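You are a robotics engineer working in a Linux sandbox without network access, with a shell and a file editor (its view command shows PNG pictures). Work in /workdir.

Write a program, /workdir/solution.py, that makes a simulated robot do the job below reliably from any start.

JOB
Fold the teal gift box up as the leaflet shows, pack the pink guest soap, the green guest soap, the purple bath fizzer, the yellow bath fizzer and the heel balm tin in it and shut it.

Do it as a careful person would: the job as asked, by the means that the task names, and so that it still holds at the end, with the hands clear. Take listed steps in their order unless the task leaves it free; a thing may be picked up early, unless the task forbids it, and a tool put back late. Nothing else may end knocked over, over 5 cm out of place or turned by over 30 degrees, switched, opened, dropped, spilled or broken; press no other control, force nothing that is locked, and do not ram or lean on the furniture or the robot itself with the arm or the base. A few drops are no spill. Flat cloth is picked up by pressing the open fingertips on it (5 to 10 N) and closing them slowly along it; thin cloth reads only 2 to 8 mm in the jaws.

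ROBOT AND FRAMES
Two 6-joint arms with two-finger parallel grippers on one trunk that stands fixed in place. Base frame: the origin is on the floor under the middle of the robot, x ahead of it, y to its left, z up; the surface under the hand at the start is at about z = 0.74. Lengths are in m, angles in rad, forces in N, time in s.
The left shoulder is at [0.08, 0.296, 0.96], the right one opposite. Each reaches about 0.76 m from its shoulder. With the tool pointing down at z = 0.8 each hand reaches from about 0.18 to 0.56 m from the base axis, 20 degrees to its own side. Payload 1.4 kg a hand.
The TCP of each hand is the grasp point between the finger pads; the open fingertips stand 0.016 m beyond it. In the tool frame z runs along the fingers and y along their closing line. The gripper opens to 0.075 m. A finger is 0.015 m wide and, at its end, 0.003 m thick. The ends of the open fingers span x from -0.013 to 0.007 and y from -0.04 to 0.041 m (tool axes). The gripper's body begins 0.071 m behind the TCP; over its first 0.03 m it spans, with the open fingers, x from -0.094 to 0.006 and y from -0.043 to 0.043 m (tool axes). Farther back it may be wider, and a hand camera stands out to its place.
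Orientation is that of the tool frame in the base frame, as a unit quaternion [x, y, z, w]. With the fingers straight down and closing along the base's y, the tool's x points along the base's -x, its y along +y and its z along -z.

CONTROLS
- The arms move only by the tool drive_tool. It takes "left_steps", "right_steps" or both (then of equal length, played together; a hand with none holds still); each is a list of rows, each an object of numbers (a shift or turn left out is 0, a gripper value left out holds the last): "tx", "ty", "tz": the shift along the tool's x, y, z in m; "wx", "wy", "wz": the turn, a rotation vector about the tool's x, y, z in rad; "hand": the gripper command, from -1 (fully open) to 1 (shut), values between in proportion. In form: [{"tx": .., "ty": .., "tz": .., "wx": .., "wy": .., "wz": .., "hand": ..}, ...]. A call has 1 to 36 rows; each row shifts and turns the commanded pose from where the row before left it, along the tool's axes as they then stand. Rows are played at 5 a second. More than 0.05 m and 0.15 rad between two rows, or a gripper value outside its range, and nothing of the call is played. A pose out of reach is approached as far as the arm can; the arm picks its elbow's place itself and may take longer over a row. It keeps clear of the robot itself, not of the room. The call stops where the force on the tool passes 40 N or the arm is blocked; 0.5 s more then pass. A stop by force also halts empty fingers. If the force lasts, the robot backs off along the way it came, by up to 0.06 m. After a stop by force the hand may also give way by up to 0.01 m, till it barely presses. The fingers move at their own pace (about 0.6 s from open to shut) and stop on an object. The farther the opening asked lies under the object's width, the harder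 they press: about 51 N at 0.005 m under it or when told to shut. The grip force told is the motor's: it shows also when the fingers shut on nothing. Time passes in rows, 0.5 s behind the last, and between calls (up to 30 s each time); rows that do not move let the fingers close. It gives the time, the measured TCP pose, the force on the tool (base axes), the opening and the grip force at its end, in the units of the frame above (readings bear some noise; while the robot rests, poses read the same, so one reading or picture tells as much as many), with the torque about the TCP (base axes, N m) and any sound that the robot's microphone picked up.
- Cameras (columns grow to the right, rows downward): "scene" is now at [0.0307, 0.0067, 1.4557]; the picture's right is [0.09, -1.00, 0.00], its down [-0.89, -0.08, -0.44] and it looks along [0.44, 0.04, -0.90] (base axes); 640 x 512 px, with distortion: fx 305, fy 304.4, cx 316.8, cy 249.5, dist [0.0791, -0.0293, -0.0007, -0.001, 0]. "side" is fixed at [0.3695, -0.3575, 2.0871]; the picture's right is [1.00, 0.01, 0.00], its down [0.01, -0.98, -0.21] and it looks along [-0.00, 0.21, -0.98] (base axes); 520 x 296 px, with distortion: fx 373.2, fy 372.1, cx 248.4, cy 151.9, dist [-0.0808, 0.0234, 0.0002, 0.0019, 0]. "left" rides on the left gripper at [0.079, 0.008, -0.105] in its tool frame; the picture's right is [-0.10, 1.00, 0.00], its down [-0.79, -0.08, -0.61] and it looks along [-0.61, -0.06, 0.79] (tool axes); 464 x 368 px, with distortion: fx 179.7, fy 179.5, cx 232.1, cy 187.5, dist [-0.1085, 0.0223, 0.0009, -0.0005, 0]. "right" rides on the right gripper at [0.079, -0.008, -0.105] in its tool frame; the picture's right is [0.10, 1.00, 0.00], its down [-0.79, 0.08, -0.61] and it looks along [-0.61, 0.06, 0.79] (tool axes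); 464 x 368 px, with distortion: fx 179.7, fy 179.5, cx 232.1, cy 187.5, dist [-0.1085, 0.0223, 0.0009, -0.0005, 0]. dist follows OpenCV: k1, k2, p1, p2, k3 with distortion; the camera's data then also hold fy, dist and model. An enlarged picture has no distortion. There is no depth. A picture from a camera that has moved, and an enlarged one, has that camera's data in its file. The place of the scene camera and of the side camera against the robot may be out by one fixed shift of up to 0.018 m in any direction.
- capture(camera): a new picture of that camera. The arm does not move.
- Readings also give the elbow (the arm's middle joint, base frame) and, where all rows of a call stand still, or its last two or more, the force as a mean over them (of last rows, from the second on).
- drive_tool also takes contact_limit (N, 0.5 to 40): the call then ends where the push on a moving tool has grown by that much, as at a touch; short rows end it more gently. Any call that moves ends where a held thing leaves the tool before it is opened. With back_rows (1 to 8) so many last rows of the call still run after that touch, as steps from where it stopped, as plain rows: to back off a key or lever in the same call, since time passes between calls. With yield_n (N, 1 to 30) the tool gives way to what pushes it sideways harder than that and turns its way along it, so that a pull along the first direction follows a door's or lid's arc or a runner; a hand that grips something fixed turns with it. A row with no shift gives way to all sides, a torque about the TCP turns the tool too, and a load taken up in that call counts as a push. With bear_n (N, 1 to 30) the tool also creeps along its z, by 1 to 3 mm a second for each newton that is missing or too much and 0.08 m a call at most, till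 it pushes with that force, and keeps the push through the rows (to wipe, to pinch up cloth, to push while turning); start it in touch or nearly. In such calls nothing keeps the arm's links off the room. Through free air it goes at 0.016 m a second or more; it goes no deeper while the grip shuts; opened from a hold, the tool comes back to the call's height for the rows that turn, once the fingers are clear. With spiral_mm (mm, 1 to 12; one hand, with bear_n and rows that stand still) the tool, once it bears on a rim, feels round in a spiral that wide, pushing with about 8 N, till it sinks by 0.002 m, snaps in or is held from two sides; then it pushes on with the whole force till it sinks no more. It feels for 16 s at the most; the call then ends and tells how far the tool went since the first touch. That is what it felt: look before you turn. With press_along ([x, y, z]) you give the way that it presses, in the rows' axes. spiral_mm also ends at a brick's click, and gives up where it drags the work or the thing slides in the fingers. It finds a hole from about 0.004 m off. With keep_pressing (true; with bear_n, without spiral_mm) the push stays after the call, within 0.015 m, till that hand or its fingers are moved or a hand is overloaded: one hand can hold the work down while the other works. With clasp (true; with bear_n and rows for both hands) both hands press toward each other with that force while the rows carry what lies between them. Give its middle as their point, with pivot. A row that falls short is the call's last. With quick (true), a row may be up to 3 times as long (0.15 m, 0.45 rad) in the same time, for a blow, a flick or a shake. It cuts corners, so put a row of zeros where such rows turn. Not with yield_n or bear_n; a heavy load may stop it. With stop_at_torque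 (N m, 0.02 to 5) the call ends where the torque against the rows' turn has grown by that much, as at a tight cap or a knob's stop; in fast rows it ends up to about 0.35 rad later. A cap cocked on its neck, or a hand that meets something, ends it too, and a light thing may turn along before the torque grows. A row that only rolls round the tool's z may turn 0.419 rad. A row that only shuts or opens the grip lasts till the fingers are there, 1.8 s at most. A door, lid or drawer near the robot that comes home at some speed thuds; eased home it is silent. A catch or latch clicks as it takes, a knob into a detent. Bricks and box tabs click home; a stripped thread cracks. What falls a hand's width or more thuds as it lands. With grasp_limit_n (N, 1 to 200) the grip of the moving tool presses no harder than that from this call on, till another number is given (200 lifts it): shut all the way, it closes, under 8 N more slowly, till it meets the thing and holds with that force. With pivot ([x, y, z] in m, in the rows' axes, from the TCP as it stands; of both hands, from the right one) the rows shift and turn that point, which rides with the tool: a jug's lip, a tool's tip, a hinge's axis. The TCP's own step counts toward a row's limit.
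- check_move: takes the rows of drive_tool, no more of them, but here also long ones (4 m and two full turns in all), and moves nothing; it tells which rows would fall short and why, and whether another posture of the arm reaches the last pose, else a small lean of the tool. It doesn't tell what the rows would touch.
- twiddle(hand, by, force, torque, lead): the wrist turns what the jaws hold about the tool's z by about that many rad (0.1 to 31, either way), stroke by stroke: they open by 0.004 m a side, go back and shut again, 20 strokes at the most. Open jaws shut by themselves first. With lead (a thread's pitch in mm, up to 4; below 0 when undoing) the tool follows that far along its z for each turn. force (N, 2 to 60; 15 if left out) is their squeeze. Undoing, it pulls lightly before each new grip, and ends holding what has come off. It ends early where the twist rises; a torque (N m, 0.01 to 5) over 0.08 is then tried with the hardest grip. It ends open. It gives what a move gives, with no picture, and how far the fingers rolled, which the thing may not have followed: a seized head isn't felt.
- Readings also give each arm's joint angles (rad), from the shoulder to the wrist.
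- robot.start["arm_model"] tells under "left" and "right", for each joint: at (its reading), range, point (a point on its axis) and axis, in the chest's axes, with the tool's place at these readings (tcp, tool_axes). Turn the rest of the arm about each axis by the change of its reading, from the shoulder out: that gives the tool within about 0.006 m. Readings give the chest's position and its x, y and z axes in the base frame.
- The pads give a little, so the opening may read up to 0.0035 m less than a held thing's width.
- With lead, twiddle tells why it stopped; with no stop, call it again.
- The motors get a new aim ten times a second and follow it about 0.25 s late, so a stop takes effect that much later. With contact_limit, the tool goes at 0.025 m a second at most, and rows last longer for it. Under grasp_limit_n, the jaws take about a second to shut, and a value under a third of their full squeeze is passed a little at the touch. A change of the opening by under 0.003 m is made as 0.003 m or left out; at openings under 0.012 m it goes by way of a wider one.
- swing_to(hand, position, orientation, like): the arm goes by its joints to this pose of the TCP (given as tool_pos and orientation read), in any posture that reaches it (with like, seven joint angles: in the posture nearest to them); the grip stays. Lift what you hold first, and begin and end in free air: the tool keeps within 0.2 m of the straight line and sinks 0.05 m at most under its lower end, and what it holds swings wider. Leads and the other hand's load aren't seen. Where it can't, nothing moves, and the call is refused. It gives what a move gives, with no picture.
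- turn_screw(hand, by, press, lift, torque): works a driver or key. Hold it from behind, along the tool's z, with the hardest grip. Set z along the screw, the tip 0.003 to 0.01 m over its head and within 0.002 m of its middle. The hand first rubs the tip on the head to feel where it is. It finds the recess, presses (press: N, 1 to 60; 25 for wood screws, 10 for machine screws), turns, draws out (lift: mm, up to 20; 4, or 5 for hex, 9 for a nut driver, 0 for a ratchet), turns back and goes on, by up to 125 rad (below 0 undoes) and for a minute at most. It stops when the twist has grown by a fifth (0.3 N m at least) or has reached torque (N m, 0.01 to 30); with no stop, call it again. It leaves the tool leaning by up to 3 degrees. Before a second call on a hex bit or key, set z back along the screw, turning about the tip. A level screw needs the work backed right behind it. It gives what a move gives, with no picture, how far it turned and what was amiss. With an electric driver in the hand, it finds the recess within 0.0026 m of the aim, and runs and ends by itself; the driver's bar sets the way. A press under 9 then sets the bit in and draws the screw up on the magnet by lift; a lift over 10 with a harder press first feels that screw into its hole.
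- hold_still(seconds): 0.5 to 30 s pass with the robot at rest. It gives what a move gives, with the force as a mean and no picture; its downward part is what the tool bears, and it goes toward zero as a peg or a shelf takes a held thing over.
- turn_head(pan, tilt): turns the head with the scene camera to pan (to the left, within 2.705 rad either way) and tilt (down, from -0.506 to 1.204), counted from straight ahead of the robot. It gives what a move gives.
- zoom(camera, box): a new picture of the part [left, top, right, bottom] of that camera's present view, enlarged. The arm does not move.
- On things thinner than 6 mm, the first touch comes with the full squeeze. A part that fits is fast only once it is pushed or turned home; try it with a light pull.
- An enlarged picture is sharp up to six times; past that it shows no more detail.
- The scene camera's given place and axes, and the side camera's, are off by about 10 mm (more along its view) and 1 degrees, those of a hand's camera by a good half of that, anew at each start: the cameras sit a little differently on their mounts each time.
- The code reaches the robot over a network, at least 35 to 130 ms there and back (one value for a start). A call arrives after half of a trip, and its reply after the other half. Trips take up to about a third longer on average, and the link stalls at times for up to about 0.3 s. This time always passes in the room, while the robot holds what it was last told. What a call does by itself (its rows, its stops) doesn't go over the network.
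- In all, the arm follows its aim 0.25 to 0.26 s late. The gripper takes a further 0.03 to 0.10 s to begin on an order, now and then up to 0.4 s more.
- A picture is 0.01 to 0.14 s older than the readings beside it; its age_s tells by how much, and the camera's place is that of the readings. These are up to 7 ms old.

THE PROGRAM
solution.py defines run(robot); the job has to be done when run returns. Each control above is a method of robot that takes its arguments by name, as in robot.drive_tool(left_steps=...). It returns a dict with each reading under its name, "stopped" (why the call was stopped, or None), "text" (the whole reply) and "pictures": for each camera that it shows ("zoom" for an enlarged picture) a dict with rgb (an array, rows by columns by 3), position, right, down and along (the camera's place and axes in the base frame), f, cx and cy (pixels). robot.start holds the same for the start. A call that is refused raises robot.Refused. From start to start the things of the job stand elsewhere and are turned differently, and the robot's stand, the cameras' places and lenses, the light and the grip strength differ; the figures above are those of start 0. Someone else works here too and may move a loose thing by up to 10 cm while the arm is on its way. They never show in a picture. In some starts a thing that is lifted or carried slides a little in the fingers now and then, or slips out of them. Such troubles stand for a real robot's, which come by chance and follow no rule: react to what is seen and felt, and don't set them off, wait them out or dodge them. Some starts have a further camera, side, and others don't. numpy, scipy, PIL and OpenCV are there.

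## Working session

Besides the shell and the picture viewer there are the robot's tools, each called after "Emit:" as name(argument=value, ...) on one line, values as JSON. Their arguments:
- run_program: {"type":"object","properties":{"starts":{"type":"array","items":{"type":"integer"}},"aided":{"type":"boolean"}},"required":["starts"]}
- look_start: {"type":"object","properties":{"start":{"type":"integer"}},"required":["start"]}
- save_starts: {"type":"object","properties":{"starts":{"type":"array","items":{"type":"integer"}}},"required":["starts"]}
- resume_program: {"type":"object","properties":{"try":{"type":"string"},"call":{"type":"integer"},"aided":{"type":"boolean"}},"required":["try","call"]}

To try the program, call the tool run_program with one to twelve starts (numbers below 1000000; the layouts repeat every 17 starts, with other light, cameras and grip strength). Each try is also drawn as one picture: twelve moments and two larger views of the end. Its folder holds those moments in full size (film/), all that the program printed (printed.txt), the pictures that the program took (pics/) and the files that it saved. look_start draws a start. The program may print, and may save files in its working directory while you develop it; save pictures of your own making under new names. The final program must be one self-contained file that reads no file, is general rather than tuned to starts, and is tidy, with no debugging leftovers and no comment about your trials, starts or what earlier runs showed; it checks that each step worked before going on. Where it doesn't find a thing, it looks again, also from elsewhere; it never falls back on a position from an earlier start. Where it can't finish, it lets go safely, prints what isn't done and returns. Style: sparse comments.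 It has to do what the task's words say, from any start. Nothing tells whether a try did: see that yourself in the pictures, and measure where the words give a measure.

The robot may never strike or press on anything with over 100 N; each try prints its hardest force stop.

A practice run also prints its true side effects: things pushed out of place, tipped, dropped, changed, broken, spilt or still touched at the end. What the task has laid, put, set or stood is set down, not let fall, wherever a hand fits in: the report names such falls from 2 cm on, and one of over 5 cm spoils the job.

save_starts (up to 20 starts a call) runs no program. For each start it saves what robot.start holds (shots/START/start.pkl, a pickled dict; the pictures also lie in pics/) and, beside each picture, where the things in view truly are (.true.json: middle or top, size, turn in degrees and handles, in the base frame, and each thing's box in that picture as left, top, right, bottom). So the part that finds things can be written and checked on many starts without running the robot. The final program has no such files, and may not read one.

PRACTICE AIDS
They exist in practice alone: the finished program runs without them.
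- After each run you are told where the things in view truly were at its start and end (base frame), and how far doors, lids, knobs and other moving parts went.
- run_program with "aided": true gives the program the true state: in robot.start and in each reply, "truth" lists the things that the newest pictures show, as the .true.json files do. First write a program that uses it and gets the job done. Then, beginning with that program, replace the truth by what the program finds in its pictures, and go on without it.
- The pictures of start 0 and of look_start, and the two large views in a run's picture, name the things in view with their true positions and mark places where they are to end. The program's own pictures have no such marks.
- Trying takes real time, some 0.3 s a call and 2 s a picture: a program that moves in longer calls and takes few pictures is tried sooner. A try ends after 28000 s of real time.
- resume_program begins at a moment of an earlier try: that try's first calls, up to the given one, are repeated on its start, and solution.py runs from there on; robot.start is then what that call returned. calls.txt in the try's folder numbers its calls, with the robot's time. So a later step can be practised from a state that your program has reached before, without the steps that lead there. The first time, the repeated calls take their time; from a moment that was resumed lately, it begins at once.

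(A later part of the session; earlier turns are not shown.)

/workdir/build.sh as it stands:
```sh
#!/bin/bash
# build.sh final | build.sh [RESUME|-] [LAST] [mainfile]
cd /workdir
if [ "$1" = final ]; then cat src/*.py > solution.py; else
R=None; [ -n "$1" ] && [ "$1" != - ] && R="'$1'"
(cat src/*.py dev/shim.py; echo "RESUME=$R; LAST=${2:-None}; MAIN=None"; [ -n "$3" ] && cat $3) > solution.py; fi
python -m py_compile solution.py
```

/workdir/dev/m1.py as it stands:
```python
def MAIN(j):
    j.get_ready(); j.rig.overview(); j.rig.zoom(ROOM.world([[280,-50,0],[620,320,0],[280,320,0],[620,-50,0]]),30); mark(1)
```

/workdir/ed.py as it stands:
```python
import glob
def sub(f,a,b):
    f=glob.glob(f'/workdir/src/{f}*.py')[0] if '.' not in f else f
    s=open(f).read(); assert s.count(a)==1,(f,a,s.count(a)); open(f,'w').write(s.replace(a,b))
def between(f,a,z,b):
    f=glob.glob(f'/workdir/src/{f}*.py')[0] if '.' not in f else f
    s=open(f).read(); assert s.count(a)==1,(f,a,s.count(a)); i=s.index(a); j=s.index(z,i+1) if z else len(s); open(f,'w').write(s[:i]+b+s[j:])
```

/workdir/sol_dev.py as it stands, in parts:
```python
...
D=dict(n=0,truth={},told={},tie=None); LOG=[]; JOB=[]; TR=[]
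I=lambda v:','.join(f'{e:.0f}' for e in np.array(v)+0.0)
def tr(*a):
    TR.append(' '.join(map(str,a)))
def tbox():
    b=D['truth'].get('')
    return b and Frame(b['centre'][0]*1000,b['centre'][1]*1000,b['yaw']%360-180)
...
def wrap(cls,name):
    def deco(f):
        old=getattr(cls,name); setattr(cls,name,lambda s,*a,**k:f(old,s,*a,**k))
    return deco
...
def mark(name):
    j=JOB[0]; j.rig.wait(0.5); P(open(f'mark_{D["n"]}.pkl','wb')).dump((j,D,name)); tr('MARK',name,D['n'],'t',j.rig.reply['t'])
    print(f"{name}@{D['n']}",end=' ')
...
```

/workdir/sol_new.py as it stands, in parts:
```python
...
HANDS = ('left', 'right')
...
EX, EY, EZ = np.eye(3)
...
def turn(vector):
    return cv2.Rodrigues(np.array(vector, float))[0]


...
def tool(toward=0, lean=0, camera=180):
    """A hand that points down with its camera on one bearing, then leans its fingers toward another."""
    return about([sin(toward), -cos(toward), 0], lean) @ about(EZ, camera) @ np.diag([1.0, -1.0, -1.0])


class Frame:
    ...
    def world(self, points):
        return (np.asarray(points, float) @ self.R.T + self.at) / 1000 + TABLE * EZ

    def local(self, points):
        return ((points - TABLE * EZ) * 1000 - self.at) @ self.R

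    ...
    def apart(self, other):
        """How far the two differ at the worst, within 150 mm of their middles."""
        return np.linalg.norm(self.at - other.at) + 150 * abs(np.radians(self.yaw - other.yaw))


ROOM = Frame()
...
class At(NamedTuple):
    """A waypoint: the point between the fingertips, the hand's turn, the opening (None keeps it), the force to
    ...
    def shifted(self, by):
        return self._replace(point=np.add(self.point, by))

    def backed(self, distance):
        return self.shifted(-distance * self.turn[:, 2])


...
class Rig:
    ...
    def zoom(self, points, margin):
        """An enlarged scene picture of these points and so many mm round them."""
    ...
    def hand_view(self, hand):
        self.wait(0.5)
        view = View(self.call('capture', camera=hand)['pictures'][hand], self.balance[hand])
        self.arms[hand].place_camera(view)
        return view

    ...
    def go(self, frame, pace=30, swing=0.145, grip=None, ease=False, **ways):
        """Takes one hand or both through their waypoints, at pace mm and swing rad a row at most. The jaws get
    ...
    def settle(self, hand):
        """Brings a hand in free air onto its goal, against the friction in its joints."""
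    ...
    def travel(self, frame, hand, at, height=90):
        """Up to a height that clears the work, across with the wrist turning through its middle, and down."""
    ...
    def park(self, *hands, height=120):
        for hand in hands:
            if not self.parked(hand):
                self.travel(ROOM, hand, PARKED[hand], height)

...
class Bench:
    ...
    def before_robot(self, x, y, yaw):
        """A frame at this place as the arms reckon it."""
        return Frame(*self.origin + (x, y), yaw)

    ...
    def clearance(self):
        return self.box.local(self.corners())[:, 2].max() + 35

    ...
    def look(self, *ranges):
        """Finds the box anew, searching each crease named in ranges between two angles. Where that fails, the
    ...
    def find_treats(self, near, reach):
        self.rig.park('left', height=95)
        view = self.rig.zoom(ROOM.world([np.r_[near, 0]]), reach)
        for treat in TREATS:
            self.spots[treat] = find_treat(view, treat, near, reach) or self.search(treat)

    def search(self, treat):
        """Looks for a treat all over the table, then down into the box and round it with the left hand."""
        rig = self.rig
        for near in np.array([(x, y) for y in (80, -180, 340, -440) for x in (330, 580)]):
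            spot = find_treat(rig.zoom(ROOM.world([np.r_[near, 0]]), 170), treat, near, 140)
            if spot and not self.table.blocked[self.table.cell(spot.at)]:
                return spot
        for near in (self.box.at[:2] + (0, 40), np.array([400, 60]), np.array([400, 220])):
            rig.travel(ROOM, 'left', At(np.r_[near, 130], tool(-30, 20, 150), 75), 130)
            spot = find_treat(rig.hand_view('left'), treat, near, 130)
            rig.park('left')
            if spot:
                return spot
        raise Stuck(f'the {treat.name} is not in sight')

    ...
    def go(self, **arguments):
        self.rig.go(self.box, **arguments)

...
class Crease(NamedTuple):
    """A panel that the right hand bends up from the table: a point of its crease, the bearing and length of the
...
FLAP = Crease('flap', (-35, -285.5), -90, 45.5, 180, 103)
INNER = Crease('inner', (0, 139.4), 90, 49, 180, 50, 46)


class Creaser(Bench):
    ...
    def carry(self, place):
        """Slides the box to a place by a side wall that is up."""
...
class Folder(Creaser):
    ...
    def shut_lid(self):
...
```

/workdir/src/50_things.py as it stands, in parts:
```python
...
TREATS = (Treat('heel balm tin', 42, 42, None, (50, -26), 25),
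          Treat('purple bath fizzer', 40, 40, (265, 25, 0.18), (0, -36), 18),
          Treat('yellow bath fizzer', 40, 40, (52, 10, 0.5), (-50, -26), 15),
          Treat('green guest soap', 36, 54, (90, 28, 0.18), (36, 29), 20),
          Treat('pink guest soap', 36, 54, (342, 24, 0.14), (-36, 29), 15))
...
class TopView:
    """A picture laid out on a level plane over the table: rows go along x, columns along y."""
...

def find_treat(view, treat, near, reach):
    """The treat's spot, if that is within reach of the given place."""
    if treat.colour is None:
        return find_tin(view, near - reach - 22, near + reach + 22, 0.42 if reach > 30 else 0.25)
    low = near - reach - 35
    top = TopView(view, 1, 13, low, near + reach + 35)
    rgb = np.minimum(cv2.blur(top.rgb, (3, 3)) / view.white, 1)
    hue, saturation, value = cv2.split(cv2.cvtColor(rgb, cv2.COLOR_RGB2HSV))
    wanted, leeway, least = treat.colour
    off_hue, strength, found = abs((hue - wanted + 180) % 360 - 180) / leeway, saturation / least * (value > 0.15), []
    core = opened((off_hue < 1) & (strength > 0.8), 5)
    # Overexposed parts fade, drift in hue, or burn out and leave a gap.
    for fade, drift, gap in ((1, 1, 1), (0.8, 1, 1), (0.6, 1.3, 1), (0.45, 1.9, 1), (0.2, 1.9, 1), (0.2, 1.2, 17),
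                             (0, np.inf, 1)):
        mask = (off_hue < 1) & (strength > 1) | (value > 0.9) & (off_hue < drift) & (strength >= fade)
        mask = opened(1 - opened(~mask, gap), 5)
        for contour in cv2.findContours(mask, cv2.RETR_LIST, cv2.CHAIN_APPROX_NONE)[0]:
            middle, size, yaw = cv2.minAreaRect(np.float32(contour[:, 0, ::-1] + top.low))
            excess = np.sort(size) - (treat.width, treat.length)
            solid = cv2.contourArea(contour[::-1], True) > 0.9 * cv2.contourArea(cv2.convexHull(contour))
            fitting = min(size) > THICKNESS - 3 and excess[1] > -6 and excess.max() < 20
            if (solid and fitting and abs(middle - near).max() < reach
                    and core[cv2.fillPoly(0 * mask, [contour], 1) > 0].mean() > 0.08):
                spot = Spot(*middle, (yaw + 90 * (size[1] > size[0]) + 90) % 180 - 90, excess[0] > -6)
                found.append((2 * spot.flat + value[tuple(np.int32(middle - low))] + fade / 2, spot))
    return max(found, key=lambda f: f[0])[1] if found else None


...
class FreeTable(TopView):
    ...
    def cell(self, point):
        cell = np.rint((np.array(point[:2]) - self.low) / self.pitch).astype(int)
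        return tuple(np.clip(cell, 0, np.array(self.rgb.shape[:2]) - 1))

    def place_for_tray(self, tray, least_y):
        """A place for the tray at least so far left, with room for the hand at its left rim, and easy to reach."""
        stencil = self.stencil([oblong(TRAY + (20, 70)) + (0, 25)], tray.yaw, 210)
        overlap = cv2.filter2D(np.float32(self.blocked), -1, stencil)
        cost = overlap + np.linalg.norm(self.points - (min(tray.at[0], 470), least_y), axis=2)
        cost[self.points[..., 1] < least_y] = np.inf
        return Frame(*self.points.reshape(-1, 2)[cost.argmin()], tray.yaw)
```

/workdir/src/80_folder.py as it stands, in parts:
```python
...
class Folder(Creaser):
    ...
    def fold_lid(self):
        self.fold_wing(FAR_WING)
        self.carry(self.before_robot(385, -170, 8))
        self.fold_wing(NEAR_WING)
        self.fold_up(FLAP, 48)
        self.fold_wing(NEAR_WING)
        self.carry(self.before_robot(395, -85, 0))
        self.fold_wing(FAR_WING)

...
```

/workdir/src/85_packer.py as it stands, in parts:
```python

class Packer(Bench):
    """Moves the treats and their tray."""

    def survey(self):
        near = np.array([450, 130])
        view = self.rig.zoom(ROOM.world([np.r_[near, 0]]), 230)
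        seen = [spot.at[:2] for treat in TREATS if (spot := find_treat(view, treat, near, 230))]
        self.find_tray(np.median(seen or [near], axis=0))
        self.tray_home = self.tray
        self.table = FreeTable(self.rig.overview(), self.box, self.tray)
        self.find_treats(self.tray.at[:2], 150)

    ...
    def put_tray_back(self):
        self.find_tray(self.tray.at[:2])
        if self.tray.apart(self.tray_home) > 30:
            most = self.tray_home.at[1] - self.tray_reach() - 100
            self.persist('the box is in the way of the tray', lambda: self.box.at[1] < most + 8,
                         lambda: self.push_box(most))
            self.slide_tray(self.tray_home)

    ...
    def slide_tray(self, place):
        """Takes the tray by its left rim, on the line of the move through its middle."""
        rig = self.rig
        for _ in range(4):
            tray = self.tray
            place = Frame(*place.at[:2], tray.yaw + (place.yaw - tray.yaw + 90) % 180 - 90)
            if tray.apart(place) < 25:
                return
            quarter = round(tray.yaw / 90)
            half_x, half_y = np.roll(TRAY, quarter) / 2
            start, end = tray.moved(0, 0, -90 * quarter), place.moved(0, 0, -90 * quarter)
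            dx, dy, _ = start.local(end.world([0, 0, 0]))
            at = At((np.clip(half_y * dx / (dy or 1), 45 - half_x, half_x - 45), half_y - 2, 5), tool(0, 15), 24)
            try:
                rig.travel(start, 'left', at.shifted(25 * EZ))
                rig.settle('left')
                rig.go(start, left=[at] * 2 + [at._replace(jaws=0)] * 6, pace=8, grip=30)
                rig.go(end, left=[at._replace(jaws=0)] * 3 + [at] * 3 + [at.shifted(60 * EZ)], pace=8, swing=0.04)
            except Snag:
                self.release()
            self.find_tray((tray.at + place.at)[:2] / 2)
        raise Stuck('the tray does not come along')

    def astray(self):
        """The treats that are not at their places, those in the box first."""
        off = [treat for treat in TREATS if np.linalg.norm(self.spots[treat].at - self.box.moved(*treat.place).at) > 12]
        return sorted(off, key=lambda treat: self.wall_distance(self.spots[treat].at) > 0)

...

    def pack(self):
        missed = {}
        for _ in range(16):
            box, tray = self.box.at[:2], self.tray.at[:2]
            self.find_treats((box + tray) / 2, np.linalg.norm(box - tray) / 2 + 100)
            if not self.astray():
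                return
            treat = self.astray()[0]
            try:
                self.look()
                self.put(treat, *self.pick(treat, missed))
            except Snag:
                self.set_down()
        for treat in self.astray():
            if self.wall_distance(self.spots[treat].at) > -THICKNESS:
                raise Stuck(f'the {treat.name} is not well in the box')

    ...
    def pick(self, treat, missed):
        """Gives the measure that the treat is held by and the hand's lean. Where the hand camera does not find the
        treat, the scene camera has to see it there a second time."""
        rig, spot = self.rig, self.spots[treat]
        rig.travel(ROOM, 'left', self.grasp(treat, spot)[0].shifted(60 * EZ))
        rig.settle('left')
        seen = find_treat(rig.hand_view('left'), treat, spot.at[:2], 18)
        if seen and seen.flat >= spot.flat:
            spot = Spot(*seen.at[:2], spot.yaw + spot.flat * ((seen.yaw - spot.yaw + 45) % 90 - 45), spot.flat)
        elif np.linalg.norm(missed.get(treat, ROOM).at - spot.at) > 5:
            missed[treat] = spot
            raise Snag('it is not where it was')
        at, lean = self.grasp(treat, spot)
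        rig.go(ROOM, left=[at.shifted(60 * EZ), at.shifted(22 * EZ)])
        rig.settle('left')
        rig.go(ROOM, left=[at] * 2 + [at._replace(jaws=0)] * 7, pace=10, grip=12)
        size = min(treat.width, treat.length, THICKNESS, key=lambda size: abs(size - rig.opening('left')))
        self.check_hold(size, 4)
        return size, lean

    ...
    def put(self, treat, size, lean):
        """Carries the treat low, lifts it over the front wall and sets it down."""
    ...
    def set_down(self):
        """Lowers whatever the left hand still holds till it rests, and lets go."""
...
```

```bash
cd /workdir; python - <<'E'
from ed import *
sub('70','''            self.spots[treat] = find_treat(view, treat, near, reach) or self.search(treat)
''','''            spot = find_treat(view, treat, near, reach)
            self.spots[treat] = spot if spot and (spot.flat or self.table.bare(spot)) else self.search(treat)
''')
sub('70',"if spot and not self.table.blocked[self.table.cell(spot.at)]:","if spot and self.table.bare(spot):")
sub('50','''    def place_for_tray(''','''    def bare(self, spot):
        return not self.blocked[self.cell(spot.at)]

    def place_for_tray(''')
E
cat > dev/plant.py <<'E'
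TIN,PURPLE,YELLOW,GREEN,PINK=TREATS
def survey(j):
    box,tray=j.box.at[:2],j.tray.at[:2]
    j.find_treats((box+tray)/2,np.linalg.norm(box-tray)/2+100)
@wrap(Bench,'find_treats')
def _(old,s,*a):
    try: old(s,*a)
    finally:
        b=tbox(); out=[]
        for t in TREATS:
            T=D['truth'].get(t.name); sp=s.spots.get(t)
            if T and b and sp: out.append(f"{t.name[:3]} {I(s.box.local(ROOM.world(sp.at))[:2])}@{sp.yaw-s.box.yaw:.0f}{'' if getattr(sp,'flat',1) else 'E'}/{I(b.local(np.array(T['centre'])))}t{T.get('tilt')}")
        tr('   SPOTS',' | '.join(out))
@wrap(Packer,'grasp')
def _(old,s,treat,spot):
    at,lean=old(s,treat,spot); x=-at.turn[:,0]
    tr(f"   GRASP {treat.name[:3]} bearing {np.degrees(np.arctan2(x[1],x[0])):.0f} lean {lean} jaws {at.jaws} aside {np.linalg.norm(at.point[:2]-spot.at[:2]):.0f} at {I(s.box.local(ROOM.world(spot.at))[:2])}")
    return at,lean
def move(j,treat,hold,lean,xy,b2,lean2,z,z0=8.5):
    rig=j.rig; survey(j); spot=j.spots[treat]
    b,size=(hold,treat.width) if treat.width==treat.length else (spot.yaw+hold,treat.length if hold%180 else treat.width)
    at=At(spot.at+z0*EZ,tool(b,lean,b+180),size+20)
    rig.travel(ROOM,'left',at.shifted(30*EZ)); rig.settle('left')
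    rig.go(ROOM,left=[at]*2+[at._replace(jaws=0)]*7,pace=10,grip=12)
    rig.go(ROOM,left=[at._replace(jaws=0).shifted(80*EZ)])
    to=At(np.r_[xy,z],tool(b2,lean2,b2+180),0); m=(b+b2)/2
    j.go(left=[At(np.r_[xy,100],tool(m,15,m+180),0),to.shifted(70*EZ),to.shifted(20*EZ)]); rig.settle('left')
    free=to._replace(jaws=size+10)
    j.go(left=[to]*3+[free]*4+[free.backed(20),free.backed(30).shifted(60*EZ)],pace=10)
def on_edge(j,treat,xy,b2=-90,via=None):
    if treat.width!=treat.length:
        survey(j); here=j.box.local(ROOM.world(j.spots[treat].at))[:2]
        move(j,treat,0,15,here,-25,15,9)
        move(j,treat,90,-32,xy,b2,45,19,11)
    else: move(j,treat,65,-32,xy,b2,45,21,11)
def finish(j):
    mark(8); j.pack(); mark(9); j.shut_lid(); j.put_tray_back(); j.rig.park(*HANDS)
E
cat dev/plant.py > /tmp/m1.py; cat >> /tmp/m1.py <<'E'
def MAIN(j):
    j.rig.__dict__.setdefault('adrift',set())
    move(j,YELLOW,-30,15,(-60,45),-45,15,8)
    move(j,PINK,-90,15,(50,103),-90,15,8)
    on_edge(j,GREEN,(-35,96))
    survey(j); here=j.box.local(ROOM.world(j.spots[PURPLE].at))[:2]
    on_edge(j,PURPLE,here,-60)
    finish(j)
E
./build.sh 105_start332/mark_413 None /tmp/m1.py
```

```text
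(no output)
```

Emit:
resume_program(try="105_start332", call=413, aided=true)

```text
start 332: the program ran to its end; ended at 1292 s after 243 calls; force stops 0; side effects: none; picture: runs/116_start332/film.png
truly, at the start (base frame, m): teal gift box middle [0.463, -0.099, 0.741], turned -150.0 degrees; pink guest soap middle [0.41, 0.27, 0.753], turned -87.0 degrees; teal gift box inside top [0.464, -0.1, 0.743], turned -150.0 degrees; green guest soap middle [0.492, 0.188, 0.753], turned -87.0 degrees; purple bath fizzer middle [0.41, 0.188, 0.753], turned -90.0 degrees; yellow bath fizzer middle [0.492, 0.27, 0.753], turned -90.0 degrees; heel balm tin middle [0.572, 0.23, 0.753], turned -90.0 degrees; teal gift box right front ear middle [0.308, -0.064, 0.741], turned to -0.0 degrees (shut 90.0, open 0.0); teal gift box inner wall middle [0.381, 0.044, 0.741], turned to -0.0 degrees (shut 90.0, open 0.0); teal gift box wall top middle [0.395, 0.019, 0.741], turned to -0.0 degrees (shut 90.0, open 0.0); teal gift box front wall middle [0.409, -0.006, 0.741], turned to -0.0 degrees (shut 90.0, open 0.0); teal gift box right side middle [0.361, -0.157, 0.741], turned to 0.0 degrees (shut 90.0, open 0.0); soap tray middle [0.49, 0.23, 0.745], turned -90.0 degrees; teal gift box left front ear middle [0.511, 0.053, 0.741], turned to -0.0 degrees (shut 90.0, open 0.0); teal gift box right back ear middle [0.415, -0.249, 0.741], turned to 0.0 degrees (shut 90.0, open 0.0); teal gift box left side middle [0.564, -0.04, 0.741], turned to 0.0 degrees (shut 90.0, open 0.0)
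truly, at the end (base frame, m): teal gift box middle [0.4, -0.086, 0.741], turned 179.0 degrees; pink guest soap middle [0.366, -0.06, 0.752], turned -91.0 degrees; teal gift box inside top [0.4, -0.087, 0.743], turned 179.0 degrees; green guest soap middle [0.433, -0.056, 0.761], turned 87.0 degrees; purple bath fizzer middle [0.387, -0.111, 0.763], turned -120.0 degrees; yellow bath fizzer middle [0.346, -0.109, 0.752], turned -160.0 degrees; heel balm tin middle [0.447, -0.109, 0.752], turned -89.0 degrees; soap tray middle [0.49, 0.23, 0.745], turned -90.0 degrees; teal gift box right front ear middle [0.339, -0.007, 0.767], turned to 89.6 degrees (shut 90.0, open 0.0); teal gift box wall top middle [0.401, -0.007, 0.793], turned to 89.1 degrees (shut 90.0, open 0.0); teal gift box front wall middle [0.401, -0.004, 0.767], turned to 89.4 degrees (shut 90.0, open 0.0); teal gift box inner wall middle [0.401, -0.011, 0.768], turned to 90.1 degrees (shut 90.0, open 0.0); teal gift box lid flap middle [0.401, -0.015, 0.765], turned to 86.1 degrees (shut 90.0, open 0.0); teal gift box left front ear middle [0.463, -0.008, 0.767], turned to 89.6 degrees (shut 90.0, open 0.0)
truly, parts that move: teal gift box right front ear turns from 90 (shut) to 0 (open) degrees: -0 at the start, -11.4 to 149.6 on the way, 89.6 at the end; teal gift box inner wall turns from 90 (shut) to 0 (open) degrees: -0 at the start, -0.1 to 109.9 on the way, 90.1 at the end; teal gift box wall top turns from 90 (shut) to 0 (open) degrees: -0 at the start, -0.3 to 92.6 on the way, 89.1 at the end; teal gift box front wall turns from 90 (shut) to 0 (open) degrees: -0 at the start, -0.2 to 91.7 on the way, 89.4 at the end; teal gift box right side turns from 90 (shut) to 0 (open) degrees: 0 at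 the start, 0 to 141.7 on the way, 89.6 at the end; teal gift box left front ear turns from 90 (shut) to 0 (open) degrees: -0 at the start, -8.7 to 148.8 on the way, 89.6 at the end; teal gift box right back ear turns from 90 (shut) to 0 (open) degrees: 0 at the start, -11.7 to 148.8 on the way, 89.5 at the end; teal gift box left side turns from 90 (shut) to 0 (open) degrees: 0 at the start, 0 to 140.4 on the way, 90.4 at the end
8@469 9@605
```

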